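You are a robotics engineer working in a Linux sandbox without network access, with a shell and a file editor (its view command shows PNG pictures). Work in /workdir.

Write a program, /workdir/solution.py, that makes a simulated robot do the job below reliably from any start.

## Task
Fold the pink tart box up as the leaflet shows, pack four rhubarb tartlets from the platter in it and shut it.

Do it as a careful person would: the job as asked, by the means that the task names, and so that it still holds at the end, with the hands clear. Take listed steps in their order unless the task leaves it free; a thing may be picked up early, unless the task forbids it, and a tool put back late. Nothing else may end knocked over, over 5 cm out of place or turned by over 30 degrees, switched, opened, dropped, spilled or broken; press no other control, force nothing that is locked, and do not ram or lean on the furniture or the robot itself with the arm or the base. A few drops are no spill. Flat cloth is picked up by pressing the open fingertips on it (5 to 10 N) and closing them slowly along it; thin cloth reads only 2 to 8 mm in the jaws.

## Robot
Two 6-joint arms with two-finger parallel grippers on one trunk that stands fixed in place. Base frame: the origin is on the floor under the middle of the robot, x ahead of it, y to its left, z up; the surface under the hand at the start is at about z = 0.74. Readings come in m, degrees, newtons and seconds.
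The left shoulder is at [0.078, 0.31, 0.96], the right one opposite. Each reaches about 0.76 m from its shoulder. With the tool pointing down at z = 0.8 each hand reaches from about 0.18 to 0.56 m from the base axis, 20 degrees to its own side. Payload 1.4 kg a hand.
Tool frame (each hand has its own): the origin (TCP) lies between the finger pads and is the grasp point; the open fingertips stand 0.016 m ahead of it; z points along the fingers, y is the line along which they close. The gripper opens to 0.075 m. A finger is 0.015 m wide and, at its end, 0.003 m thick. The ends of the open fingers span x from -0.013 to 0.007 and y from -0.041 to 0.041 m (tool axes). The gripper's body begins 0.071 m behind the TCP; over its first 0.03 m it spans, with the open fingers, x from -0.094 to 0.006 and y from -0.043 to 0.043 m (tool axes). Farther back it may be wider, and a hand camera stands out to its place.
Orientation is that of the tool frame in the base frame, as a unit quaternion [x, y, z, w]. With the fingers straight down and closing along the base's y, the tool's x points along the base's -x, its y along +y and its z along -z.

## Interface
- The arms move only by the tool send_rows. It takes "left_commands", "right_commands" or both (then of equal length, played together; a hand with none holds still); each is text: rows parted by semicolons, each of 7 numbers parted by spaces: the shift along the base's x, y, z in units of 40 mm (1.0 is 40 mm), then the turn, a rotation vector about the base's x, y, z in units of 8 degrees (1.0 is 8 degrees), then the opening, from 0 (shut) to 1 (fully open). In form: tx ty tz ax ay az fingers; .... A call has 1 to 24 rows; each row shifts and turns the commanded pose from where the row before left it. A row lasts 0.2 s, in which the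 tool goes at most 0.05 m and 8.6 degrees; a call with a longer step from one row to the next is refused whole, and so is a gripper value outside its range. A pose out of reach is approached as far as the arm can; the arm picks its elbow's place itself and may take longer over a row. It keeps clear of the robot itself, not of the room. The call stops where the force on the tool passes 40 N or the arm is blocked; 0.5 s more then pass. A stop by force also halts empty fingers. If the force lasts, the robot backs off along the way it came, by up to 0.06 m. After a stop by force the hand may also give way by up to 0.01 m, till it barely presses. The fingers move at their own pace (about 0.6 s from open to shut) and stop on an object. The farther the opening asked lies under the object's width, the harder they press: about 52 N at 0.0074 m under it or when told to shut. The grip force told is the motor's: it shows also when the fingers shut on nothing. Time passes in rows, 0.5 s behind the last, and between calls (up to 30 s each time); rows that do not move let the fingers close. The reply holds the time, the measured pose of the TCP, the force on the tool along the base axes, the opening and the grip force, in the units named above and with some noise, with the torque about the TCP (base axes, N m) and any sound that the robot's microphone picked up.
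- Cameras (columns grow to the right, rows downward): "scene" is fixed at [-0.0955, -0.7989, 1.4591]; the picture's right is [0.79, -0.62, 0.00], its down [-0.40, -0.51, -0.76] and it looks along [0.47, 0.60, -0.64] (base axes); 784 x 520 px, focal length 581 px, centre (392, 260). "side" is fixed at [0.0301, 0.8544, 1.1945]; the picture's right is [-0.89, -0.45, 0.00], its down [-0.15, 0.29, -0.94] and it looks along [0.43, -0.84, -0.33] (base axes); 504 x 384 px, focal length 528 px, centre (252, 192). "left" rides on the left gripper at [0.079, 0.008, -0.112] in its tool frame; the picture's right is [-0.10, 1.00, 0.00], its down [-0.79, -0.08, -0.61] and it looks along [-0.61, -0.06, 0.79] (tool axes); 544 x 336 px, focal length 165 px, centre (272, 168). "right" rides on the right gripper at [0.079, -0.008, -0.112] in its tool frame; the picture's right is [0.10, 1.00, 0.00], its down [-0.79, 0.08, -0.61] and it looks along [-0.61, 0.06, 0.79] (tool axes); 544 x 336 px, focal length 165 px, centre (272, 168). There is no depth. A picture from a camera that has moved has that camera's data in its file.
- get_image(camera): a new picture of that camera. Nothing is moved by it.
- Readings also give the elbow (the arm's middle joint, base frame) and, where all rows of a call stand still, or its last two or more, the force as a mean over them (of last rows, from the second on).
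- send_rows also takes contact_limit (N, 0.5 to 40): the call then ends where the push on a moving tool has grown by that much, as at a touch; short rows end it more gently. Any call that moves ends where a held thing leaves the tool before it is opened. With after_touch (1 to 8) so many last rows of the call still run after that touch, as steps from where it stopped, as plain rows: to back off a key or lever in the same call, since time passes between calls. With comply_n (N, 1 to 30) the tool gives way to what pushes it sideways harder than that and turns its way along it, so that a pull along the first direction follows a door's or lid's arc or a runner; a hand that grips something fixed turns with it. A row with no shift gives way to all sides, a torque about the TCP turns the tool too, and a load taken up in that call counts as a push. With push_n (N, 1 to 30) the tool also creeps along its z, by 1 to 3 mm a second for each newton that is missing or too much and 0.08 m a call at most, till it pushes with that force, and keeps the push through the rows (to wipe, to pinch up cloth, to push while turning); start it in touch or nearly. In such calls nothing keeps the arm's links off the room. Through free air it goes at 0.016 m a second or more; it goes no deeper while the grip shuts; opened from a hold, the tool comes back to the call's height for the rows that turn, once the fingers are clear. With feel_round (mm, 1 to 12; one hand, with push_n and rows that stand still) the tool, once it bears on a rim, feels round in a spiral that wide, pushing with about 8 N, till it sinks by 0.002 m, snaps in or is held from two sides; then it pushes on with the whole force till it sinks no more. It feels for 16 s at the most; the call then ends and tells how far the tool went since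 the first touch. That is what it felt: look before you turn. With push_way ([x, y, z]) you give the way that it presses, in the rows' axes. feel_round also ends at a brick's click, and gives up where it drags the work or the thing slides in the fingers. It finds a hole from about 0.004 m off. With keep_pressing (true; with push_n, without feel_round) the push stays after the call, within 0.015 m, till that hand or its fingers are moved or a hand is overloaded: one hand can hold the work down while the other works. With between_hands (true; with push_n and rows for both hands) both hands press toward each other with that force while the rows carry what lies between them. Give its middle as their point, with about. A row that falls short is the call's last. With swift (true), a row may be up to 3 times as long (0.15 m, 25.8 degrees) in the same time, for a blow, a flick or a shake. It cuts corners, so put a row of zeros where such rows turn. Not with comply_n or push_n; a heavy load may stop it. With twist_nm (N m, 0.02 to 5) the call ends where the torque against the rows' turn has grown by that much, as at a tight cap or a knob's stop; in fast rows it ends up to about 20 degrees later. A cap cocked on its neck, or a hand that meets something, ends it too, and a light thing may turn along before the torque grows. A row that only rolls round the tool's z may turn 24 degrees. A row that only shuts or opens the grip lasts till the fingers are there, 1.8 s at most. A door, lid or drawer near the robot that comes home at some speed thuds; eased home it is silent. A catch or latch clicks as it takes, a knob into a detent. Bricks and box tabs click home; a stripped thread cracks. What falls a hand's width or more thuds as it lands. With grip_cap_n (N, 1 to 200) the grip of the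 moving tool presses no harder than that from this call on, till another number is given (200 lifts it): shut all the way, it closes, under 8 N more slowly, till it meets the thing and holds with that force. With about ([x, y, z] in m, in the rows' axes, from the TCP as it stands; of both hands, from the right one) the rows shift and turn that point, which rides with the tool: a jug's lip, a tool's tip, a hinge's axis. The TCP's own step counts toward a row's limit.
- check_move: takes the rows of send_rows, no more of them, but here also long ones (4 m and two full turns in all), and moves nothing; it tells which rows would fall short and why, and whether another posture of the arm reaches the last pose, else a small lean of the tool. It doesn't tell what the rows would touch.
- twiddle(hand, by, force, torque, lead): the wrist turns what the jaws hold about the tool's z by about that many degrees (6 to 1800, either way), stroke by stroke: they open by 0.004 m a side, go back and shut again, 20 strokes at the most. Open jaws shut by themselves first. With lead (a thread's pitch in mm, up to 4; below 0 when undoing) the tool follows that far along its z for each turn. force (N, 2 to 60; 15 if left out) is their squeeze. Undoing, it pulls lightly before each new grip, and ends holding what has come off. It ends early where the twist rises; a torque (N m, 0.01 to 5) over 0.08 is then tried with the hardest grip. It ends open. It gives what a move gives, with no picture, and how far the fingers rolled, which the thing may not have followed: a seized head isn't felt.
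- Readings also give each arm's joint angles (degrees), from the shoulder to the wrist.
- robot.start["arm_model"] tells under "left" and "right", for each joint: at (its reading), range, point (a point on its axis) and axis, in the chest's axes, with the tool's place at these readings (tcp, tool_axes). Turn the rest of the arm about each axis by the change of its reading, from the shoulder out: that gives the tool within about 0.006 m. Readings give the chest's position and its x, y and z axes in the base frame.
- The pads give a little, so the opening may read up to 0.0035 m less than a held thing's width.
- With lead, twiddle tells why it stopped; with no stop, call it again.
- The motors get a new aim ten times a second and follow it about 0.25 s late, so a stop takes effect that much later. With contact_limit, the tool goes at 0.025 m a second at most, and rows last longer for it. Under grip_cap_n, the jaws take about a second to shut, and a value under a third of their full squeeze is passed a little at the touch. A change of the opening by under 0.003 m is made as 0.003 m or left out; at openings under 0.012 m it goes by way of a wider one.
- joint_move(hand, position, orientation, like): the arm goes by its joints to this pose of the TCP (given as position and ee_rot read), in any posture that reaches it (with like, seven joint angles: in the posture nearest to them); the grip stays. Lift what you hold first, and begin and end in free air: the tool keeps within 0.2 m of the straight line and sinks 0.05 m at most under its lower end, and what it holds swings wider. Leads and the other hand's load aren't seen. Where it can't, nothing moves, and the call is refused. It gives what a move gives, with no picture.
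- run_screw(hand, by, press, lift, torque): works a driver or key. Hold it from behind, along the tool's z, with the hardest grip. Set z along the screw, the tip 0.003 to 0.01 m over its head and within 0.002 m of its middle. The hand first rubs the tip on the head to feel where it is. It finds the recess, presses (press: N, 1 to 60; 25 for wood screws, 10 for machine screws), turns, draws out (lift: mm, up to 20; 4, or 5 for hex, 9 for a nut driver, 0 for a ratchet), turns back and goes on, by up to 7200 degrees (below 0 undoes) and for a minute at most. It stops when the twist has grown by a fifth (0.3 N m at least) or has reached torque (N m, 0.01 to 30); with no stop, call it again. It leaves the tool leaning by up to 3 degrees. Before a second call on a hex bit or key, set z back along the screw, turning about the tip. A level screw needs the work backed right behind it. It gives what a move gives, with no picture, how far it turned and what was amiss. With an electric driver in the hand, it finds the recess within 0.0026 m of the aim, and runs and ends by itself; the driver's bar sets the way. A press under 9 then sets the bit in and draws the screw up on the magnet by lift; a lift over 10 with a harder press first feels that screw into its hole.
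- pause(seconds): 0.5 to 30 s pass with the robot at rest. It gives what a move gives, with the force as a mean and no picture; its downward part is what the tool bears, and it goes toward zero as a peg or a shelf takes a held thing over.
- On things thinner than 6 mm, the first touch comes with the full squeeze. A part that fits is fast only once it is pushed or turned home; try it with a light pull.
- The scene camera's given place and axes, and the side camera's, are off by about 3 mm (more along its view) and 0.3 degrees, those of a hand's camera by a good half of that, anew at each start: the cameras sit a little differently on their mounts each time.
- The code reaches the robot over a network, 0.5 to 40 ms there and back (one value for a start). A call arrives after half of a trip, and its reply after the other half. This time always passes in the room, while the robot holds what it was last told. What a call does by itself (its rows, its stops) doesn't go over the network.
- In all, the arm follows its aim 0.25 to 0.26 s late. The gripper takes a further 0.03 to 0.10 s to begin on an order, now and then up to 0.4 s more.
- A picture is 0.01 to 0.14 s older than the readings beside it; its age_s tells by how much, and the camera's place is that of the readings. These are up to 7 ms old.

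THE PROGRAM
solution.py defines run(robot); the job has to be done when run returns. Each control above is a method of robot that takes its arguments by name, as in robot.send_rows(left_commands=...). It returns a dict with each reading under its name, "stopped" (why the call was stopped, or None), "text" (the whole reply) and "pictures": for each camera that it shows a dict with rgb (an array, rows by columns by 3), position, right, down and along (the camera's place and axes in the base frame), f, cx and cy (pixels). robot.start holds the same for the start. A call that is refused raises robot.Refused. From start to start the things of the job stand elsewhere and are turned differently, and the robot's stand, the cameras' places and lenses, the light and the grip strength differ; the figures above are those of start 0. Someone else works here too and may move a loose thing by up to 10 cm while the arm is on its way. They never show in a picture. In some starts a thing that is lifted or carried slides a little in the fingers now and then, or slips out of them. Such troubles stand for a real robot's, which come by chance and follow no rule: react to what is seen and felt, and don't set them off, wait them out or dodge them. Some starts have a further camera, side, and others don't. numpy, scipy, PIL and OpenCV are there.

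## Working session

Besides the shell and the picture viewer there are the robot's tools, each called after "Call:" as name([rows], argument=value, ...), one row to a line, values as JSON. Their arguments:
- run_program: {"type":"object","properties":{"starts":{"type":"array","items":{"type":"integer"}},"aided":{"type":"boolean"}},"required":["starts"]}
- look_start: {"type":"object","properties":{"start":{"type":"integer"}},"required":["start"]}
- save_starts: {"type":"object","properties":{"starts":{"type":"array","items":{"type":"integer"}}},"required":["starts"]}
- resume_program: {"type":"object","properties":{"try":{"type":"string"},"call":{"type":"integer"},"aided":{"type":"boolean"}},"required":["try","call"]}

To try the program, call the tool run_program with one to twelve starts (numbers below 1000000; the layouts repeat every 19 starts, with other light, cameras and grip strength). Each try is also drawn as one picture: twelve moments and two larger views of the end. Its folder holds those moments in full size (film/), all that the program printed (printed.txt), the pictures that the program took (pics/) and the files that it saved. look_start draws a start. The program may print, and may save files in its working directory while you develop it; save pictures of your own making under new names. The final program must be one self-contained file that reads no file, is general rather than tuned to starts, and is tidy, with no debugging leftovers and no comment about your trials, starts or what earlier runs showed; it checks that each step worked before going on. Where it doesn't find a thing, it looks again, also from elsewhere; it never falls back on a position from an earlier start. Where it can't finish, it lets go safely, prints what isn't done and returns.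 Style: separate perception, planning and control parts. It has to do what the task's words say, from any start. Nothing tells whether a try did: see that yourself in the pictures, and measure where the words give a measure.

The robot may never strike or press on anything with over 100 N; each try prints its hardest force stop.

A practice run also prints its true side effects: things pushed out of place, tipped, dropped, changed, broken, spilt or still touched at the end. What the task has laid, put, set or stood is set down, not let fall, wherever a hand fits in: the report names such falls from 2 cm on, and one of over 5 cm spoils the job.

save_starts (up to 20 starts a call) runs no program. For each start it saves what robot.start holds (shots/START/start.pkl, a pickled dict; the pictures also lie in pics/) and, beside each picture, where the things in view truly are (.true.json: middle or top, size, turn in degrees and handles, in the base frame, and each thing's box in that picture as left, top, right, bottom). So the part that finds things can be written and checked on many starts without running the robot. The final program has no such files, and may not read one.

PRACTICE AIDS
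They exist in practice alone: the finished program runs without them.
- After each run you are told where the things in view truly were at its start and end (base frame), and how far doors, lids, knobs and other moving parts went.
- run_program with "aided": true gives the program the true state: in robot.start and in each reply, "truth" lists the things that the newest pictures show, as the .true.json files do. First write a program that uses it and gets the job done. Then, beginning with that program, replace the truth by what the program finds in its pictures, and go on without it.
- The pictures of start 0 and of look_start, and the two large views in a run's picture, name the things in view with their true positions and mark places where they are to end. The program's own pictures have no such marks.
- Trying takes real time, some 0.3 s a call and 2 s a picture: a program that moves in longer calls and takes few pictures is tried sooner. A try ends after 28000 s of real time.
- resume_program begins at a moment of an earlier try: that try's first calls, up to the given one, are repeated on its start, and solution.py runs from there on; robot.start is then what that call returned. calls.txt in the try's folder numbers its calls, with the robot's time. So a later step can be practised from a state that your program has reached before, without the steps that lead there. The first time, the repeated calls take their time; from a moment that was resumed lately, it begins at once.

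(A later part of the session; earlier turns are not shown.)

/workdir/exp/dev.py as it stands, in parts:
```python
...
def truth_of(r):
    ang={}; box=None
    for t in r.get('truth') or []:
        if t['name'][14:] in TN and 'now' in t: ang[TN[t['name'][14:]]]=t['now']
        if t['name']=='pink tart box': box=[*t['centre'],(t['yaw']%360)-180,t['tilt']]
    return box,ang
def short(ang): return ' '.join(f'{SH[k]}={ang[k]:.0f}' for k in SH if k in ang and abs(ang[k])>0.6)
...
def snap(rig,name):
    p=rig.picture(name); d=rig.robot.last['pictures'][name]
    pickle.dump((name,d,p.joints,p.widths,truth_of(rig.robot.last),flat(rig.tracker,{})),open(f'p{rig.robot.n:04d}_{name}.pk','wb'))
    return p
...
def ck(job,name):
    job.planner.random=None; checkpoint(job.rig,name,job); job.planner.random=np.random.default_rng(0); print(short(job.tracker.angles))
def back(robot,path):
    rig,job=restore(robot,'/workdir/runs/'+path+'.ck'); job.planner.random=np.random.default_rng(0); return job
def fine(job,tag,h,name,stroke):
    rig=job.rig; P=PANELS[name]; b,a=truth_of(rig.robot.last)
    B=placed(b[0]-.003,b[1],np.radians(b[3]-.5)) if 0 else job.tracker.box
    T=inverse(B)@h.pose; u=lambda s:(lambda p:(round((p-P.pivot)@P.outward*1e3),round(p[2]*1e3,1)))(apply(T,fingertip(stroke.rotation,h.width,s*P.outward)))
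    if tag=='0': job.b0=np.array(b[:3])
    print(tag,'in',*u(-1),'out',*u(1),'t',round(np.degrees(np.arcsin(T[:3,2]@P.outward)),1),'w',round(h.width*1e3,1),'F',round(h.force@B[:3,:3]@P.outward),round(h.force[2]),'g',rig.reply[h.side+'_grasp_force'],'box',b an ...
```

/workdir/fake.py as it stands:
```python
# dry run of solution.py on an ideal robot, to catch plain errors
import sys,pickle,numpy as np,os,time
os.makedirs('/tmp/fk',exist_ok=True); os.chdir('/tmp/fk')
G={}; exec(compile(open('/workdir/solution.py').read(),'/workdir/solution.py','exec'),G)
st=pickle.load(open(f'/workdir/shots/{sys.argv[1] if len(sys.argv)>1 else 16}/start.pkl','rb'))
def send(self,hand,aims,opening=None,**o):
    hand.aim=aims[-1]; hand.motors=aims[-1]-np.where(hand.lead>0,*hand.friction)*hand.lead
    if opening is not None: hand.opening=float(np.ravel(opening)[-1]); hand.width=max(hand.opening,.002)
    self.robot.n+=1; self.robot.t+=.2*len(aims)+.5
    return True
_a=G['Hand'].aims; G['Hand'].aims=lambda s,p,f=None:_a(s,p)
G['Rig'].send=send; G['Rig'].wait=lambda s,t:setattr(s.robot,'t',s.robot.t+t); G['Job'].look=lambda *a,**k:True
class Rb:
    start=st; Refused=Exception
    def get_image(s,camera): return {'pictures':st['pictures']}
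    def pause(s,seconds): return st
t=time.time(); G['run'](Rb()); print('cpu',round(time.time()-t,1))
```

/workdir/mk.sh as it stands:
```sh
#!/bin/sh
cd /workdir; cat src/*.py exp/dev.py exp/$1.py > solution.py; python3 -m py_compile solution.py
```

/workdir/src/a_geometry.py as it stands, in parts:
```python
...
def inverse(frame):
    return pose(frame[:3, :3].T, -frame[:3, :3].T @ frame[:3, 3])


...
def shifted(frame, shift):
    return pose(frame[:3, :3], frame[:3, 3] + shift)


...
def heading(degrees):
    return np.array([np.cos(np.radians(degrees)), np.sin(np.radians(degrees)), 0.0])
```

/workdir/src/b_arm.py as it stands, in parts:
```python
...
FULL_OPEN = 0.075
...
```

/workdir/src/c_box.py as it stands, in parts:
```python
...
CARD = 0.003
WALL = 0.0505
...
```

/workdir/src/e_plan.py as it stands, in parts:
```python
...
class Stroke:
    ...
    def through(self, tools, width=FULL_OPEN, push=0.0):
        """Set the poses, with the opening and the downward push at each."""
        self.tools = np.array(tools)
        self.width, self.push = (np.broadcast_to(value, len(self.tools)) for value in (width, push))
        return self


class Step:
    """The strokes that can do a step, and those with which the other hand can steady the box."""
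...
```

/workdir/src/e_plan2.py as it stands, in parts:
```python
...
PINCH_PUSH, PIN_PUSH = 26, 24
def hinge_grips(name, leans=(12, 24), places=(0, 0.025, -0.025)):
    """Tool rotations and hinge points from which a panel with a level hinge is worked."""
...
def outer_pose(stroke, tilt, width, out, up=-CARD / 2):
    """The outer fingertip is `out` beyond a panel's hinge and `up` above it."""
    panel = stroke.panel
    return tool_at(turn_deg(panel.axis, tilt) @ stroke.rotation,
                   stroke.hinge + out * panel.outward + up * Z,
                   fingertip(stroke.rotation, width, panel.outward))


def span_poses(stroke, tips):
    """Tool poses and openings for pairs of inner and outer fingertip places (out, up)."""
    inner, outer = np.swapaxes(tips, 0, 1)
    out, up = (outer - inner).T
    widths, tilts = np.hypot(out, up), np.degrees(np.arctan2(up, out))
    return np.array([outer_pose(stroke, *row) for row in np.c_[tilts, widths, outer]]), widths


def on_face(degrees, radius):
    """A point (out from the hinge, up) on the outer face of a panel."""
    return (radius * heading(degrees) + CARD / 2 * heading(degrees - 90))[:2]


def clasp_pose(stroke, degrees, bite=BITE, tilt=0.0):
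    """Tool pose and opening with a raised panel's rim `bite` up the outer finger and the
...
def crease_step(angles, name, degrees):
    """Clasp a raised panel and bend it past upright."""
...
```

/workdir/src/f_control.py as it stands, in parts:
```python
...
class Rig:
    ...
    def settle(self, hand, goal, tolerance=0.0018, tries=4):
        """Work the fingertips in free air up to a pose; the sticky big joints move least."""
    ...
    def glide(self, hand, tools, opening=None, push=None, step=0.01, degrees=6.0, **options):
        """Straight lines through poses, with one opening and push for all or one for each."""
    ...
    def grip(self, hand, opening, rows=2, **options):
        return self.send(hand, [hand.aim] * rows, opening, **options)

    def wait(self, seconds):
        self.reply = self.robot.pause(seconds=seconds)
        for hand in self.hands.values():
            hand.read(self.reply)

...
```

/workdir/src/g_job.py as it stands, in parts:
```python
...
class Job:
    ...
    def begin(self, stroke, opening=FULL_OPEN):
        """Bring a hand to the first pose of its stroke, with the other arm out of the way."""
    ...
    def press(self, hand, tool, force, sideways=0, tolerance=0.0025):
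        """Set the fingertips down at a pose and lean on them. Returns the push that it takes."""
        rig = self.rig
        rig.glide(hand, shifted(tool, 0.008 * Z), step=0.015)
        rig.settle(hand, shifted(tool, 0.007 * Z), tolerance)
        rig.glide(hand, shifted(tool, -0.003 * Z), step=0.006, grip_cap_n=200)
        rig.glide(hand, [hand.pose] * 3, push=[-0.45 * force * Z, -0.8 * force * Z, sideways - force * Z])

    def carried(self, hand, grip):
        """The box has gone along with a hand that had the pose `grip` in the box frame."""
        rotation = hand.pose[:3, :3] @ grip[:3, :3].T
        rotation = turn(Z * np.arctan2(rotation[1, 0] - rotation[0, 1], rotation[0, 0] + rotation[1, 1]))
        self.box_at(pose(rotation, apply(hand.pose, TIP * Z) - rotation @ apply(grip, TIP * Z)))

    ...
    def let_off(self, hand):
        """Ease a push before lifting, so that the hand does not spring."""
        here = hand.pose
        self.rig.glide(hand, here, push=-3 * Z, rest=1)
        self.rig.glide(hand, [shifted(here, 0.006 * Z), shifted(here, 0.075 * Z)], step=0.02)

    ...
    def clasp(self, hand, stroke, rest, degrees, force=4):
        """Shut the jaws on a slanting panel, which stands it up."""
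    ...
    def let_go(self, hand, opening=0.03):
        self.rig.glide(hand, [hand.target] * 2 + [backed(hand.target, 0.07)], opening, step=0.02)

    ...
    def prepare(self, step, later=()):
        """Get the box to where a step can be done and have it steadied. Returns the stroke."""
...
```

View /workdir/v/a.png

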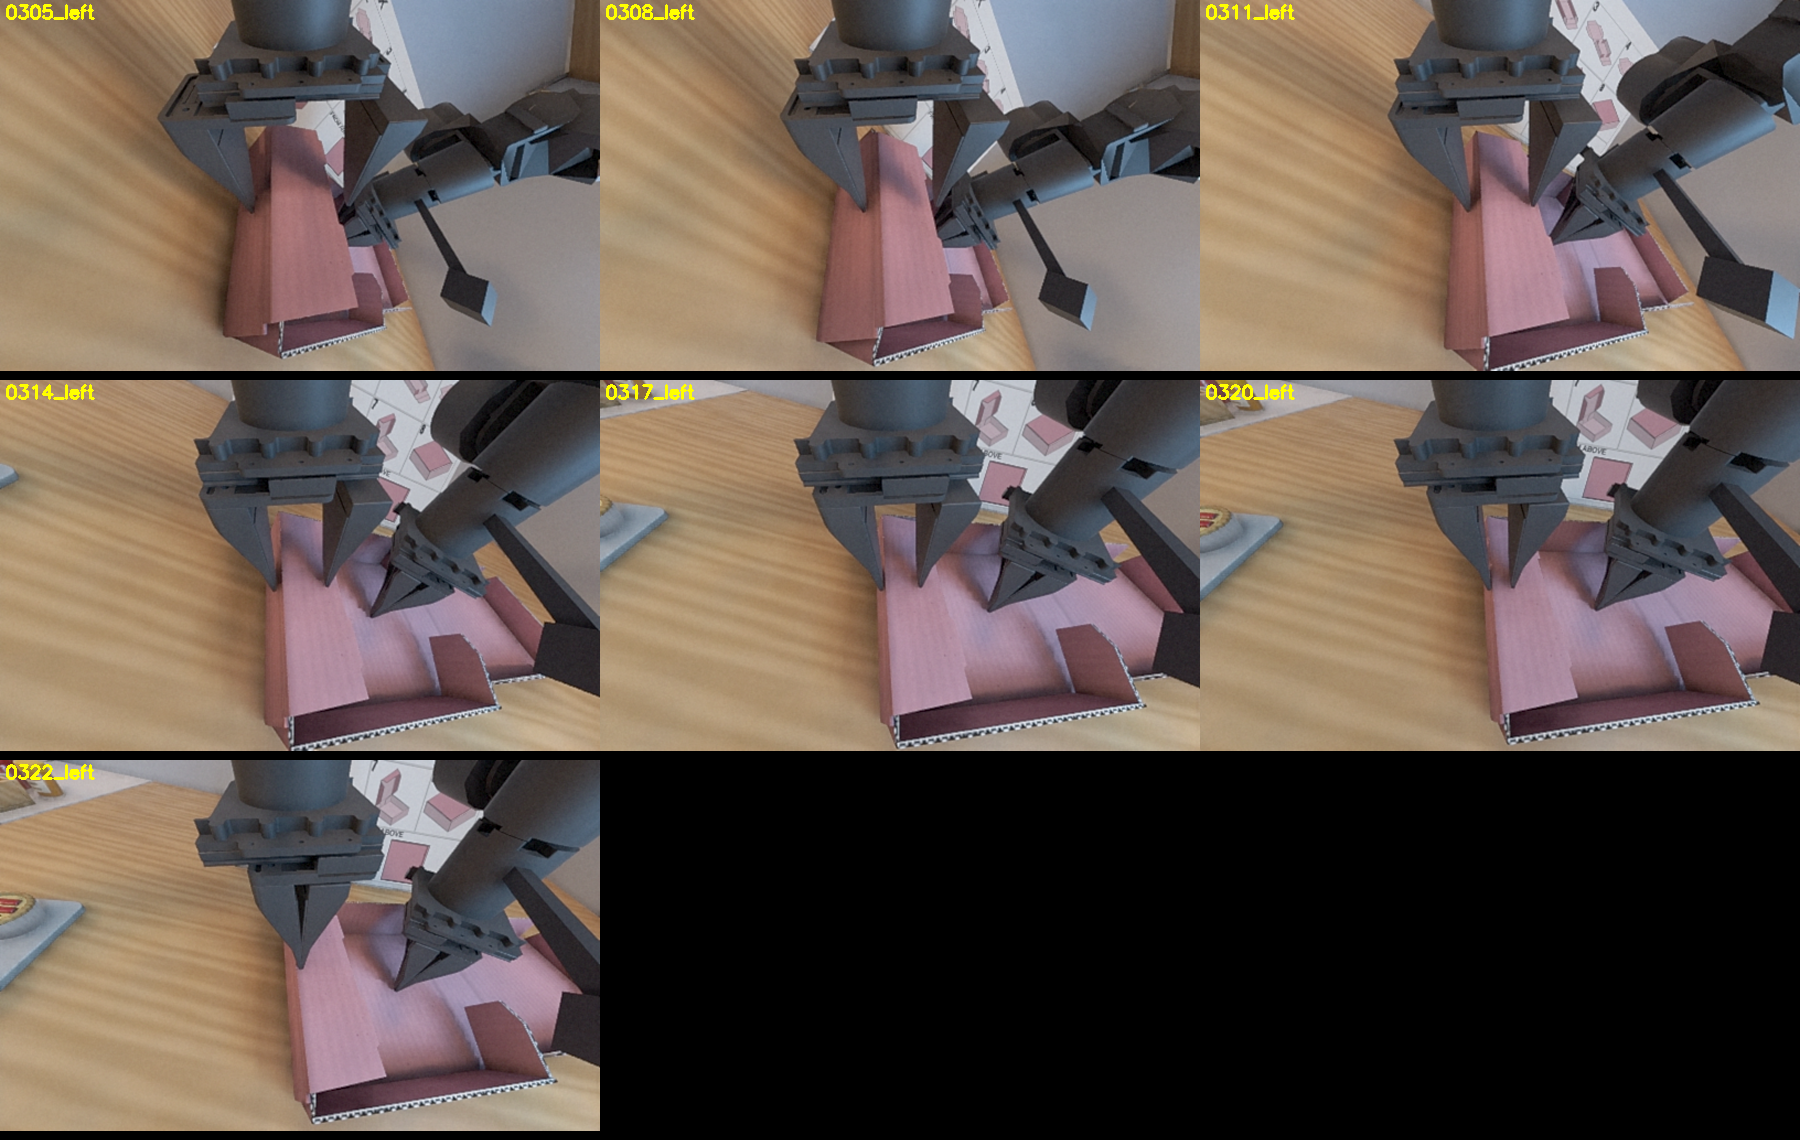

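```bash
cd /workdir; for r in 039 040 041 042; do echo == $r; cut -c1-150 runs/${r}_start16/printed.txt | head -40; done
```

```text
== 039
near
109 clasped -88,-13,24 t-0.2 w2.0 F-2,-1,1 g59 b-1,-4,0 N=89
110 bent -72,-10,20 t31.3 w2.0 F-2,0,3 g59 b2,-3,-1 N=121
111 bent -96,-7,25 t-10.7 w2.0 F2,1,0 g59 b-6,4,1 tilt2 N=79 bk=2
116 planted -72,-4,12 t15.7 w74.8 F-1,0,16 g0 b3,-1,0 N=70 bk=0
118 ploughed -61,2,4 t17.1 w16.8 F-4,1,18 g2 b15,0,-1 N=107
120 ploughed -87,1,13 t19.2 w74.2 F-1,2,20 g0 b15,0,-1 N=70
L0.7 123 free -101,-1,89 t18.6 w74.8 F-1,0,-1 g0 b-1,0,1
far
127 clasped 87,11,25 t-0.2 w2.0 F4,1,0 g59 b0,1,0 F=90
128 bent 68,9,21 t30.7 w2.0 F1,-2,1 g59 b-5,0,-1 F=121
129 bent 91,12,25 t-11.6 w2.0 F-3,0,2 g59 b-1,0,1 F=79
135 planted 69,4,11 t15.5 w74.2 F2,1,16 g0 b-2,-1,1 F=73
137 ploughed 54,-2,1 t17.0 w16.8 F5,0,14 g1 b-17,-5,2 F=110
139 ploughed 81,-2,12 t17.6 w74.2 F1,0,15 g0 b-20,-5,2 F=72
L0.4 142 free 100,-2,88 t18.2 w74.8 F0,0,-1 g0 b-2,-4,1
near wing
145 clasped -86,-257,12 t-0.8 w2.0 F-1,2,1 g59 b-8,-3,1 NW=91 flap=75
146 bent -76,-258,11 t-17.6 w2.0 F-3,0,3 g59 b-2,-4,1 NW=107
147 bent -90,-258,13 t10.6 w2.0 F1,-1,-1 g59 b-9,-5,0 NW=79
153 planted -73,-259,10 t-14.8 w74.2 F-1,0,14 g0 b-3,-4,0 NW=70
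155 ploughed -58,-262,3 t-16.0 w21.5 F-4,0,18 g0 b-1,-3,3 NW=106
157 ploughed -82,-262,11 t-17.5 w73.7 F0,-2,20 g0 b-1,-3,3 NW=70
L0.7 160 free -93,-256,86 t-17.4 w74.5 F-1,0,-1 g0 b-4,0,1
far wing
163 clasped 85,-238,13 t0.3 w2.0 F3,-1,0 g59 b0,1,0 FW=90
164 bent 69,-237,13 t16.6 w2.0 F1,0,4 g59 b-8,2,0 FW=107
165 bent 80,-238,13 t-13.0 w2.0 F-4,0,2 g59 b-9,1,1 FW=77
169 planted 73,-233,11 t15.0 w74.5 F2,0,16 g0 b-1,0,1 FW=70
171 ploughed 53,-231,2 t15.1 w21.2 F4,0,16 g1 b-4,1,-1 FW=107
173 ploughed 79,-233,12 t17.1 w73.9 F1,0,16 g0 b-5,1,-1 FW=70
L0.5 176 free 90,-228,88 t17.7 w74.5 F0,0,-1 g0 b-8,2,2
flap
179 clasped 3,-316,15 t-0.0 w2.0 F1,-2,1 g59 b-5,-3,1 flap=90
180 bent 0,-308,14 t-17.2 w2.0 F1,-1,2 g59 b-2,1,-1 flap=107
181 bent 1,-315,15 t12.8 w2.0 F-2,2,4 g59 b-4,3,0 flap=77
185 planted 3,-305,10 t-14.9 w74.5 F0,-1,16 g0 b-6,0,1 flap=75
   ! 186 stopped stopped in row 9 (right hand): the held thing left the tool; the commanded pose is now the measured one
187 ploughed 4,-295,7 t-18.6 w12.2 F-1,0,0 g0 b-4,14,1 flap=103
189 ploughed 7,-311,10 t-16.3 w73.7 F-2,-2,18 g0 b-5,29,1 flap=76
== 040
near
L0.7 111 planted -70,1,5 t4.3 w74.2 F-2,0,21 g0 b-1,-1,1
113 ploughed -49,5,12 t31.3 w42.6 F-5,0,24 g0 b-1,0,1 N=126
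115 ploughed -74,1,4 t11.1 w20.3 F0,2,26 g8 b-1,0,1 N=120
117 ploughed -97,1,13 t18.0 w73.9 F-3,2,27 g0 b-1,0,1 N=75
L0.7 120 free -93,4,89 t17.0 w75.1 F0,-1,-1 g0 b0,-1,1
far
L0.3 126 planted 67,-1,3 t3.7 w74.5 F1,1,22 g0 b-2,-1,0
128 ploughed 42,-5,6 t30.7 w42.9 F4,1,21 g0 b-2,-2,0 F=122
130 ploughed 62,-4,2 t9.4 w18.6 F1,0,18 g7 b-11,-5,1 F=106
132 ploughed 68,-7,6 t12.8 w74.2 F1,-2,23 g0 b-26,-6,1 F=75
L0.2 135 free 94,-4,82 t13.7 w74.8 F0,0,-2 g0 b-2,-2,0
near wing
L0.7 140 planted -76,-229,3 t-3.8 w74.5 F-2,-1,21 g0 b-2,0,0 flap=75
142 ploughed -51,-231,8 t-30.0 w34.8 F-4,0,25 g0 b-3,-1,0 NW=128
144 ploughed -51,-228,2 t-5.6 w15.7 F3,-1,26 g1 b-3,-1,0 NW=172
146 ploughed -72,-230,8 t-11.5 w74.2 F-2,-1,24 g0 b-3,-1,0 NW=92
L0.6 149 free -69,-230,82 t-10.8 w75.1 F0,0,-2 g0 b-3,0,1
far wing
L0.5 154 planted 76,-229,3 t3.9 w74.5 F4,0,21 g0 b-2,1,0
156 ploughed 48,-224,5 t28.9 w35.4 F2,1,25 g0 b-1,1,0 FW=123
158 ploughed 48,-229,1 t4.8 w16.5 F-3,0,24 g3 b-1,1,0 FW=172
160 ploughed 70,-229,6 t11.2 w74.2 F1,0,24 g0 b-1,1,0 FW=91
L0.4 163 free 72,-227,82 t12.2 w75.1 F-1,0,-1 g0 b-3,2,1
flap
L0.7 168 planted 2,-308,3 t-3.6 w74.5 F1,-3,22 g0 b-2,0,0
170 ploughed -1,-284,7 t-29.2 w35.4 F0,-1,25 g0 b-2,0,0 flap=121
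172 ploughed 2,-281,1 t-6.0 w16.8 F-1,4,26 g3 b-2,0,0 flap=172
174 ploughed 2,-303,6 t-10.8 w73.9 F-2,-1,26 g0 b-2,0,0 flap=91
L0.6 177 free 2,-304,80 t-10.9 w74.5 F0,0,-1 g0 b-2,0,0
CHECKPOINT flat call 177 t 302.7
N=74 F=75 flap=91 NF=-1 NB=-1 FF=-1 FB=-1 NW=92 FW=91
== 041
L0.7 0 in -55 2.3 out 19 7.6 t 4.1 w 74.2 F 3 25 g 0.3 box 0 ang 56.3
1 in -58 0.1 out -18 27.1 t 34.5 w 47.6 F 4 28 g 0.1 box 0 ang 110.7
5 in -58 -0.2 out -25 23.5 t 36.1 w 40.3 F 4 27 g 0.1 box 0 ang 119.5
6 in -57 -0.2 out -30 20.3 t 36.8 w 34.2 F 4 26 g 0.0 box 0 ang 127.0
7 in -56 0.4 out -34 17.4 t 36.8 w 28.4 F 1 24 g 1.0 box 0 ang 136.8
8 in -52 0.4 out -32 14.5 t 35.8 w 24.1 F -4 26 g 4.7 box 0 ang 140.4
9 in -46 0.9 out -28 11.5 t 30.6 w 20.9 F -2 26 g 5.2 box 0 ang 141.0
10 in -40 1.2 out -22 8.6 t 23.0 w 18.8 F -3 25 g 4.9 box 0 ang 139.4
11 in -27 1.5 out -12 4.8 t 12.0 w 15.7 F 0 27 g 8.0 box 0 ang 114.3
-3 in -29 1.2 out 41 23.8 t 17.8 w 73.9 F 2 28 g 0.2 box 0 ang 79.7
L0.4 0 in -56 -0.2 out 19 5.0 t 4.0 w 74.5 F 2 26 g 0.1 box 0 ang 70.7
1 in -62 -5.3 out -21 17.5 t 28.9 w 47.3 F 3 27 g 0.2 box 0 ang 115.0
5 in -62 -5.3 out -26 15.4 t 29.9 w 41.5 F 5 24 g 0.0 box 0 ang 122.4
6 in -61 -5.2 out -30 12.7 t 29.9 w 36.0 F 4 24 g 0.0 box 0 ang 132.1
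7 in -60 -4.9 out -32 11.2 t 29.8 w 32.5 F 2 20 g 2.5 box 0 ang 138.0
8 in -55 -4.4 out -30 8.8 t 27.9 w 28.1 F 2 20 g 3.7 box 0 ang 140.4
9 in -48 -1.4 out -25 8.5 t 23.3 w 24.9 F 2 18 g 4.1 box 0 ang 140.6
10 in -41 -1.2 out -19 5.6 t 17.6 w 22.6 F 1 20 g 4.5 box -1 ang 138.6
11 in -31 -0.9 out -11 2.5 t 9.5 w 20.9 F -1 22 g 7.3 box -1 ang 120.5
-3 in -53 -4.1 out 19 12.8 t 13.1 w 74.2 F 1 23 g 0.1 box -17 ang 80.0
== 042
109 clasped -93,11,24 t-1.4 w2.0 F-2,0,1 g59 b-7,0,0 N=91
110 bent -69,11,16 t-44.5 w2.0 F-3,-1,3 g59 b-1,-1,1 N=134
134 20 1 [-0.04, -0.07, 0.05]
114    REST -92,5,26 t5.4 w40.0 F1,0,-2 g0 b-9,-6,0 N=80
116 bent -69,6,18 t-43.8 w2.0 F-1,-1,6 g59 b-2,-5,0 N=134
118 bent -68,6,18 t-44.0 w2.0 F-1,0,5 g59 b-2,-5,0
120 bent -70,7,18 t-44.1 w2.0 F-2,0,5 g59 b-3,-5,0
122 bent -69,7,18 t-44.4 w2.0 F-2,0,6 g59 b-3,-4,0
134 0 4 [-0.4, -0.05, 0.22]
125    REST -91,6,25 t5.6 w40.0 F2,0,1 g0 b-3,-4,0 N=80
   ! 127 stopped stopped in row 12 (right hand): the arm was blocked; the commanded pose is now the measured one
127 bent -66,7,17 t-49.1 w2.0 F3,0,2 g59 b0,-3,0 N=139 NF=-4 NB=-4 F=63
146 0 1 [-0.27, -0.22, 0.1]
130    REST -94,4,26 t6.1 w40.0 F2,-1,-1 g0 b-7,-5,1 N=81 NF=-1 NB=-1
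132 bent -61,7,16 t-53.6 w2.3 F-3,0,8 g59 b3,-4,-1 N=142 NF=-7 NB=-7 F=46
146 10 1 [-0.55, -0.62, -0.01]
136    REST -91,3,26 t6.3 w40.0 F2,-1,0 g0 b-4,-5,0 N=84 NF=-5 NB=-5 F=56
L0.3 Traceback (most recent call last):
  File "<frozen runpy>", line 203, in _run_module_as_main
  File "<frozen runpy>", line 88, in _run_code
  File "solution.py", line 1537, in run
    stroke = job.planner.choose(crease_strokes(name,140))
  File "solution.py", line 762, in choose
    raise Stuck("no hand reaches")
<run_path>.Stuck: no hand reaches
```

```bash
cd /workdir && cat > exp/e23.py <<'E'
def run(robot):
    job=back(robot,'044_start16/inner'); A=lambda: job.tracker.angles; rig=job.rig
    for name,bite in (('near',0.024),('far',0.012)):
        st=job.prepare(crease_step(A(),name,135)); hand=job.begin(st); job.look(hand.side)
        job.clasp(hand,st,A()[name],90,2)
        box=job.tracker.box
        P=lambda a: box@clasp_pose(st,a,bite,a-90)[0]
        if bite<0.02:
            rig.glide(hand,[hand.target,P(88)],0.012); rig.settle(hand,P(88)); rig.grip(hand,0.0); job.note('re',hand)
        rig.glide(hand,[P(a) for a in np.linspace(90,133,7)[1:]],push=-4*Z,degrees=8,rest=1); job.note('bent',hand)
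        job.carried(hand,inverse(box)@P(133)); box=job.tracker.box
        fine(job,'0',hand,name,st)
        r=WALL-bite; out=box[:3,:3]@st.panel.outward
        for a,f in ((136,6),(140,12),(144,20),(147,27),(150,34)):
            rig.glide(hand,box@outer_pose(st,42,0.012,*on_face(a,r)),0.012,f*(-.94*Z-.34*out),rest=3)
            fine(job,str(f),hand,name,st); print(short(truth_of(rig.robot.last)[1]))
        rig.wait(3.5); fine(job,'w',hand,name,st); snap(rig,hand.side)
        rig.glide(hand,box@outer_pose(st,42,0.012,*on_face(140,r)),0.012,-4*Z,rest=1)
        rig.glide(hand,[box@outer_pose(st,a-90,0.012,*on_face(a,r)) for a in (130,120,110,100,90)],0.012)
        job.let_go(hand); job.look(hand.side); job.note('free',hand)
E
./mk.sh e23 && python3 fake.py | tail -3
```

```text
193 carried 87,0,26 t0.4 w2.0 F1,0,-1 g0 b
197 clasped -86,-1,26 t0.1 w2.0 F1,0,-1 g0 b
198 bent -68,-1,19 t43.1 w2.0 F1,0,-1 g0 bTraceback (most recent call last):
  File "/workdir/fake.py", line 17, in <module>
    t=time.time(); G['run'](Rb()); print('cpu',round(time.time()-t,1))
                   ~~~~~~~~^^^^^^
  File "/workdir/solution.py", line 1628, in run
    fine(job,'0',hand,name,st)
    ~~~~^^^^^^^^^^^^^^^^^^^^^^
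  File "/workdir/solution.py", line 1615, in fine
    if tag=='0': job.b0=np.array(b[:3])
                                 ~^^^^
TypeError: 'NoneType' object is not subscriptable
```

```bash
cd /workdir && sed -i "s/if tag=='0': job.b0=np.array(b\[:3\])/if tag=='0': job.b0=np.array(b[:3]) if b else job.tracker.box[:3,3]/" exp/dev.py && ./mk.sh e23 && python3 fake.py | tail -3
```

```text
w in -41 12.2 out -33 20.2 t 42.1 w 12.0 F 0 -1 g 0.0 box None ang None
226 free 83,-2,109 t-0.0 w30.0 F1,0,-1 g0 b
cpu 1.2
```

Call:
resume_program(try="runs/044_start16", call=188, aided=true)

```text
start 16: the program ran to its end; ended at 437 s after 52 calls; force stops 0; side effects: none; picture: runs/051_start16/film.png
truly, at the start (base frame, m): pink tart box middle [0.365, -0.046, 0.741], turned -169.0 degrees; rhubarb tartlet middle [0.386, 0.232, 0.76], turned -79.0 degrees; pink tart box inside top [0.365, -0.047, 0.743], turned -169.0 degrees; rhubarb tartlet middle [0.37, 0.319, 0.76], turned -42.0 degrees; rhubarb tartlet middle [0.294, 0.215, 0.76], turned -5.0 degrees; rhubarb tartlet middle [0.278, 0.302, 0.76], turned 32.0 degrees; pink tart box right front ear middle [0.233, 0.049, 0.741], turned to -0.0 degrees (shut 90.0, open 0.0); pink tart box front wall middle [0.343, 0.069, 0.741], turned to -0.0 degrees (shut 90.0, open 0.0); pink tart box wall top middle [0.338, 0.097, 0.741], turned to -0.0 degrees (shut 90.0, open 0.0); pink tart box inner wall middle [0.333, 0.124, 0.741], turned to 0.0 degrees (shut 90.0, open 0.0); pink tart box right side middle [0.255, -0.066, 0.741], turned to 0.0 degrees (shut 90.0, open 0.0); platter middle [0.332, 0.267, 0.744], turned 101.0 degrees; pink tart box left front ear middle [0.453, 0.09, 0.741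], turned to -0.0 degrees (shut 90.0, open 0.0); pink tart box left side middle [0.474, -0.025, 0.741], turned to 0.0 degrees (shut 90.0, open 0.0); pink tart box right back ear middle [0.276, -0.18, 0.741], turned to 0.0 degrees (shut 90.0, open 0.0); pink tart box back wall middle [0.386, -0.161, 0.741], turned to -0.0 degrees (shut 90.0, open 0.0)
truly, at the end (base frame, m): pink tart box middle [0.35, -0.251, 0.742], turned 158.0 degrees; rhubarb tartlet middle [0.386, 0.232, 0.76], turned -79.0 degrees; pink tart box inside top [0.35, -0.252, 0.743], turned 158.0 degrees; rhubarb tartlet middle [0.37, 0.319, 0.76], turned -42.0 degrees; rhubarb tartlet middle [0.294, 0.215, 0.76], turned -5.0 degrees; rhubarb tartlet middle [0.278, 0.302, 0.76], turned 32.0 degrees; pink tart box left side middle [0.435, -0.284, 0.766], turned to 80.3 degrees (shut 90.0, open 0.0); pink tart box left back ear middle [0.397, -0.394, 0.765], turned to -10.6 degrees (shut 90.0, open 0.0); pink tart box left front ear middle [0.483, -0.177, 0.765], turned to -10.4 degrees (shut 90.0, open 0.0); pink tart box back wall middle [0.307, -0.359, 0.741], turned to 0.0 degrees (shut 90.0, open 0.0); pink tart box front wall middle [0.393, -0.142, 0.742], turned to -0.0 degrees (shut 90.0, open 0.0); pink tart box right side middle [0.266, -0.217, 0.766], turned to 79.3 degrees (shut 90.0, open 0.0); pink tart box inner wall middle [0.409, -0.102, 0.764], turned to 62.4 degrees (shut 90.0, open 0.0); pink tart box wall top middle [0.404, -0.116, 0.742], turned to 0.7 degrees (shut 90.0, open 0.0); pink tart box right back ear middle [0.223, -0.325, 0.766], turned to -0.4 degrees (shut 90.0, open 0.0); pink tart box right front ear middle [0.309, -0.108, 0.766], turned to -1.1 degrees (shut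 90.0, open 0.0)
truly, parts that move: pink tart box right front ear turns from 90 (shut) to 0 (open) degrees: -0 at the start, -4.6 to -0 on the way, -1.1 at the end; pink tart box front wall turns from 90 (shut) to 0 (open) degrees: -0 at the start, -0 to 0.1 on the way, -0 at the end; pink tart box wall top turns from 90 (shut) to 0 (open) degrees: -0 at the start, -0 to 0.7 on the way, 0.7 at the end; pink tart box inner wall turns from 90 (shut) to 0 (open) degrees: 0 at the start, 0 to 63 on the way, 62.4 at the end; pink tart box right side turns from 90 (shut) to 0 (open) degrees: 0 at the start, 0 to 138.6 on the way, 79.3 at the end; pink tart box left front ear turns from 90 (shut) to 0 (open) degrees: -0 at the start, -22.3 to -0 on the way, -10.4 at the end; pink tart box left side turns from 90 (shut) to 0 (open) degrees: 0 at the start, 0 to 146.3 on the way, 80.3 at the end; pink tart box right back ear turns from 90 (shut) to 0 (open) degrees: 0 at the start, -4.7 to 0 on the way, -0.4 at the end
76 top=1 in=63 NF=-5 NB=-5 FF=-1 FB=-1
   ! 205 stopped stopped in row 5 (right hand): the arm was blocked (hand on something outside); the commanded pose is now the 
   ! 206 stopped stopped in row 5 (right hand): the arm was blocked (hand on something outside); the commanded pose is now the 
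   ! 207 stopped stopped in row 5 (right hand): the arm was blocked (hand on something outside); the commanded pose is now the 
27 in -27 5.9 out -18 14.0 t 41.9 w 12.2 F 1 3 g 1.2 box -2 ang 132.5
N=132 F=76 top=1 in=63 NF=-1 NB=-1 FF=-1 FB=-1
   ! 208 stopped stopped in row 7 (right hand): the arm was blocked (hand on something outside); the commanded pose is now the 
   ! 209 stopped stopped in row 7 (right hand): the arm was blocked (hand on something outside); the commanded pose is now the 
   ! 210 stopped stopped in row 7 (right hand): the arm was blocked (hand on something outside); the commanded pose is now the 
34 in -29 6.0 out -20 14.1 t 41.6 w 12.2 F 1 2 g 0.7 box -5 ang 131.9
N=132 F=76 top=1 in=62 NF=-1 FF=-1 FB=-1
w in -28 6.7 out -19 14.8 t 41.8 w 12.2 F 0 2 g 0.9 box -5 ang 131.3
L0.7 216 free -92,6,92 t-2.5 w29.9 F0,-1,-1 g0 b-1,-1,0 N=79
L0.3 220 clasped 95,1,17 t-2.1 w2.0 F4,-1,-1 g59 b10,-2,1 F=92
226 re 90,3,40 t0.9 w2.0 F-2,0,0 g59 b2,-4,1 F=89
227 bent 70,4,26 t-45.3 w2.0 F-1,1,8 g59 b13,-1,1 F=136 FF=-2
0 in -27 25.1 out -26 26.5 t 45.3 w 2.0 F -2 8 g 59.4 box 0 ang 136.1
6 in -28 13.0 out -19 21.5 t 43.0 w 12.5 F 1 6 g 3.2 box 0 ang 135.7
N=79 F=136 top=1 in=62 NF=-1 FF=-2 FB=-2
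12 in -34 9.2 out -24 17.8 t 42.2 w 12.8 F 5 10 g 4.4 box 0 ang 138.7
N=79 F=139 top=1 in=62 NF=-1 FF=-5 FB=-5
20 in -37 7.1 out -27 16.0 t 41.7 w 13.3 F 8 17 g 8.0 box -1 ang 142.6
N=79 F=143 top=1 in=62 NF=-1 FF=-12 FB=-12
27 in -43 2.2 out -33 11.1 t 40.9 w 13.6 F 11 21 g 10.2 box -3 ang 146.3
N=79 F=146 top=1 in=62 NF=-1 FF=-21 FB=-21
   ! 232 stopped stopped in row 5 (right hand): the arm was blocked (hand on something outside); the commanded pose is now the 
   ! 233 stopped stopped in row 6 (right hand): the arm was blocked (hand on something outside); the commanded pose is now the 
   ! 234 stopped stopped in row 6 (right hand): the arm was blocked (hand on something outside); the commanded pose is now the 
34 in -45 8.2 out -36 16.3 t 41.7 w 12.2 F 1 4 g 1.6 box -23 ang 135.1
N=79 F=135 top=1 in=62 NF=-1 FF=-10 FB=-11
w in -43 9.7 out -34 17.9 t 42.2 w 12.2 F 0 3 g 1.4 box -23 ang 133.6
L0.5 240 free 91,6,99 t2.5 w29.9 F0,0,-1 g0 b-1,4,0 F=80 FB=-11 FF=-10
```

```bash
cd /workdir; cat > exp/e23.py <<'E'
def side_step(angles,name):
    strokes = hinge_grips(name); depth=WALL
    inner = np.array([-depth - 0.004, CARD / 2])
    outers = [inner + FULL_OPEN * heading(tilt)[:2] for tilt in (4, 12)]
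    outers += [on_face(*point) for point in np.linspace((90, 0.6 * depth), (134, 0.74 * depth), 5)]
    for st in strokes:
        st.way, st.widths = span_poses(st, [(inner, outer) for outer in outers])
        st.more=np.array([outer_pose(st,t,0.036,*on_face(a,0.76*depth)) for t,a in ((33,138),(25,141),(17,144),(10,148))])
        st.through([shifted(st.way[0], 0.07 * Z), *st.way[[0, 3, -1]],st.more[-1]],
                       st.widths[[0, 0, 3, -1,-1]], [0, PIN_PUSH, PIN_PUSH, 16,PIN_PUSH])
    return Step(angles, strokes)
def run(robot):
    job=back(robot,'044_start16/inner'); A=lambda: job.tracker.angles; rig=job.rig
    for name in ('near','far'):
        st=job.prepare(side_step(A(),name)); hand=job.begin(st); job.look(hand.side)
        job.press(hand, job.tracker.box @ st.way[0], 18)
        box = job.tracker.box; out=box[:3,:3]@st.panel.outward
        fine(job,'0',hand,name,st)
        rig.glide(hand, box @ st.way[1:], st.widths[1:], -16 * Z-2*out, degrees=8, rest=1); fine(job,'p',hand,name,st)
        for T,f in zip(st.more,(16,20,25,30)):
            rig.glide(hand,box@T,0.036,f*(-.95*Z-.31*out),degrees=8,rest=1)
            fine(job,str(f),hand,name,st)
        rig.wait(4); fine(job,'w',hand,name,st); snap(rig,hand.side)
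        rig.glide(hand,box@st.more[2::-1],push=np.outer((24,20,16),-.95*Z-.31*out),degrees=8)
        rig.glide(hand, box @ st.way[-1:0:-1], st.widths[-1:0:-1], -16 * Z, degrees=8, rest=1)
        job.let_off(hand); job.look(hand.side); job.note('free',hand)
    ck(job,'sides')
E
./mk.sh e23 && python3 fake.py | tail -12
```

```text
202 free -67,-1,84 t11.6 w75.0 F1,0,-1 g0 b
0 in -53 -2.1 out 22 3.6 t 4.4 w 75.0 F 1 -1 g 0.0 box None ang None
p in -55 1.3 out -25 27.7 t 41.8 w 39.7 F 1 -1 g 0.0 box None ang None
16 in -57 7.2 out -27 26.9 t 33.0 w 36.0 F 1 -1 g 0.0 box None ang None
20 in -61 10.2 out -28 25.4 t 25.0 w 36.0 F 1 -1 g 0.0 box None ang None
25 in -64 12.6 out -30 23.0 t 16.9 w 36.0 F 1 -1 g 0.0 box None ang None
30 in -67 14.7 out -32 20.8 t 9.9 w 36.0 F 1 -1 g 0.0 box None ang None
w in -67 14.7 out -32 20.8 t 9.9 w 36.0 F 1 -1 g 0.0 box None ang None
220 free 70,21,84 t-11.9 w75.0 F1,0,-1 g0 b
CHECKPOINT sides call 220 t 47.599999999999994
N=78 F=77 top=1 in=63 flap=91 NF=-1 NB=-1 FF=-1 FB=-1 NW=92 FW=90
cpu 0.3
```

Call:
resume_program(try="runs/044_start16", call=188, aided=true)

```text
start 16: the program ran to its end; ended at 407 s after 38 calls; force stops 1, the hardest at 56 N; side effects: none; picture: runs/052_start16/film.png
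truly, at the start (base frame, m): pink tart box middle [0.365, -0.046, 0.741], turned -169.0 degrees; rhubarb tartlet middle [0.386, 0.232, 0.76], turned -79.0 degrees; pink tart box inside top [0.365, -0.047, 0.743], turned -169.0 degrees; rhubarb tartlet middle [0.37, 0.319, 0.76], turned -42.0 degrees; rhubarb tartlet middle [0.294, 0.215, 0.76], turned -5.0 degrees; rhubarb tartlet middle [0.278, 0.302, 0.76], turned 32.0 degrees; pink tart box right front ear middle [0.233, 0.049, 0.741], turned to -0.0 degrees (shut 90.0, open 0.0); pink tart box front wall middle [0.343, 0.069, 0.741], turned to -0.0 degrees (shut 90.0, open 0.0); pink tart box wall top middle [0.338, 0.097, 0.741], turned to -0.0 degrees (shut 90.0, open 0.0); pink tart box inner wall middle [0.333, 0.124, 0.741], turned to 0.0 degrees (shut 90.0, open 0.0); pink tart box right side middle [0.255, -0.066, 0.741], turned to 0.0 degrees (shut 90.0, open 0.0); platter middle [0.332, 0.267, 0.744], turned 101.0 degrees; pink tart box left front ear middle [0.453, 0.09, 0.741], turned to -0.0 degrees (shut 90.0, open 0.0); pink tart box left side middle [0.474, -0.025, 0.741], turned to 0.0 degrees (shut 90.0, open 0.0); pink tart box right back ear middle [0.276, -0.18, 0.741], turned to 0.0 degrees (shut 90.0, open 0.0); pink tart box back wall middle [0.386, -0.161, 0.741], turned to -0.0 degrees (shut 90.0, open 0.0)
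truly, at the end (base frame, m): pink tart box middle [0.336, -0.253, 0.742], turned 178.0 degrees; rhubarb tartlet middle [0.386, 0.232, 0.76], turned -79.0 degrees; pink tart box inside top [0.336, -0.255, 0.743], turned 178.0 degrees; rhubarb tartlet middle [0.37, 0.319, 0.76], turned -42.0 degrees; rhubarb tartlet middle [0.294, 0.215, 0.76], turned -5.0 degrees; rhubarb tartlet middle [0.278, 0.302, 0.76], turned 32.0 degrees; pink tart box left side middle [0.425, -0.256, 0.767], turned to 84.7 degrees (shut 90.0, open 0.0); pink tart box left front ear middle [0.432, -0.138, 0.766], turned to -7.3 degrees (shut 90.0, open 0.0); pink tart box right side middle [0.25, -0.25, 0.767], turned to 90.7 degrees (shut 90.0, open 0.0); pink tart box left back ear middle [0.425, -0.372, 0.766], turned to -7.5 degrees (shut 90.0, open 0.0); pink tart box front wall middle [0.339, -0.136, 0.742], turned to 0.1 degrees (shut 90.0, open 0.0); pink tart box back wall middle [0.332, -0.37, 0.742], turned to -0.0 degrees (shut 90.0, open 0.0); pink tart box inner wall middle [0.34, -0.094, 0.764], turned to 62.7 degrees (shut 90.0, open 0.0); pink tart box right front ear middle [0.239, -0.136, 0.767], turned to -28.3 degrees (shut 90.0, open 0.0); pink tart box right back ear middle [0.233, -0.363, 0.767], turned to -28.3 degrees (shut 90.0, open 0.0); platter middle [0.332, 0.267, 0.744], turned 101.0 degrees
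truly, parts that move: pink tart box right front ear turns from 90 (shut) to 0 (open) degrees: -0 at the start, -60.2 to -0 on the way, -28.3 at the end; pink tart box front wall turns from 90 (shut) to 0 (open) degrees: -0 at the start, -0 to 0.1 on the way, 0.1 at the end; pink tart box wall top turns from 90 (shut) to 0 (open) degrees: -0 at the start, -0 to 0.7 on the way, 0.7 at the end; pink tart box inner wall turns from 90 (shut) to 0 (open) degrees: 0 at the start, 0 to 63 on the way, 62.7 at the end; pink tart box right side turns from 90 (shut) to 0 (open) degrees: 0 at the start, 0 to 155.2 on the way, 90.7 at the end; pink tart box left front ear turns from 90 (shut) to 0 (open) degrees: -0 at the start, -22.5 to -0 on the way, -7.3 at the end; pink tart box left side turns from 90 (shut) to 0 (open) degrees: 0 at the start, 0 to 144.9 on the way, 84.7 at the end; pink tart box right back ear turns from 90 (shut) to 0 (open) degrees: 0 at the start, -60.2 to 0 on the way, -28.3 at the end
L0.6 0 in -56 2.6 out 18 7.2 t 3.6 w 74.5 F 1 16 g 0.1 box 0 ang 77.9
p in -58 0.4 out -28 25.0 t 39.2 w 38.9 F 5 19 g 0.1 box 0 ang 134.1
16 in -57 1.0 out -27 20.5 t 33.8 w 35.1 F 2 14 g 1.8 box 0 ang 139.3
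20 in -61 2.8 out -29 18.5 t 26.1 w 35.7 F 3 16 g 5.7 box 0 ang 143.4
25 in -63 6.8 out -29 17.9 t 18.2 w 35.7 F 3 20 g 6.5 box 0 ang 145.6
30 in -65 10.2 out -30 17.4 t 11.7 w 35.7 F 5 24 g 5.7 box 0 ang 147.6
w in -67 7.4 out -32 13.9 t 10.5 w 35.7 F 6 20 g 6.1 box 0 ang 155.1
L0.6 206 free -57,1,83 t4.5 w75.1 F0,-1,0 g0 b0,0,1 N=91 NB=-28 NF=-28
L0.3 0 in -53 1.3 out 22 7.1 t 4.5 w 74.8 F 3 16 g 0.0 box 0 ang 76.5
p in -62 -1.7 out -32 23.1 t 39.6 w 38.9 F 3 16 g 0.0 box -3 ang 128.7
16 in -68 -1.1 out -38 17.3 t 31.6 w 35.1 F 4 11 g 2.0 box -7 ang 136.3
20 in -77 1.5 out -44 15.3 t 22.8 w 35.7 F 4 15 g 5.9 box -10 ang 142.0
25 in -84 3.5 out -50 12.3 t 14.3 w 35.7 F 4 20 g 5.4 box -12 ang 144.9
   ! 217 stopped stopped in row 3 (right hand): the arm was blocked (hand on something outside); the commanded pose is now the 
   ! 218 stopped stopped in row 5 (right hand): the arm was blocked (hand on something outside); the commanded pose is now the 
   ! 219 stopped stopped in row 5 (right hand): the arm was blocked (hand on something outside); the commanded pose is now the 
30 in -72 9.4 out -37 15.4 t 9.9 w 35.1 F 0 6 g 1.2 box -13 ang 142.1
w in -66 10.8 out -31 17.6 t 11.2 w 35.1 F 1 3 g 1.1 box -13 ang 135.6
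   ! 223 stopped stopped in row 5 (right hand): the force on the tool passed its limit at 56 N (the readings are from after the
L0.4 226 free 54,1,95 t39.6 w75.1 F-1,0,-1 g0 b0,0,0 F=85 FF=-7 FB=-8
CHECKPOINT sides call 226 t 406.6
N=91 F=85 top=1 in=63 flap=91 NF=-28 NB=-28 FF=-7 FB=-7 NW=91 FW=90
```

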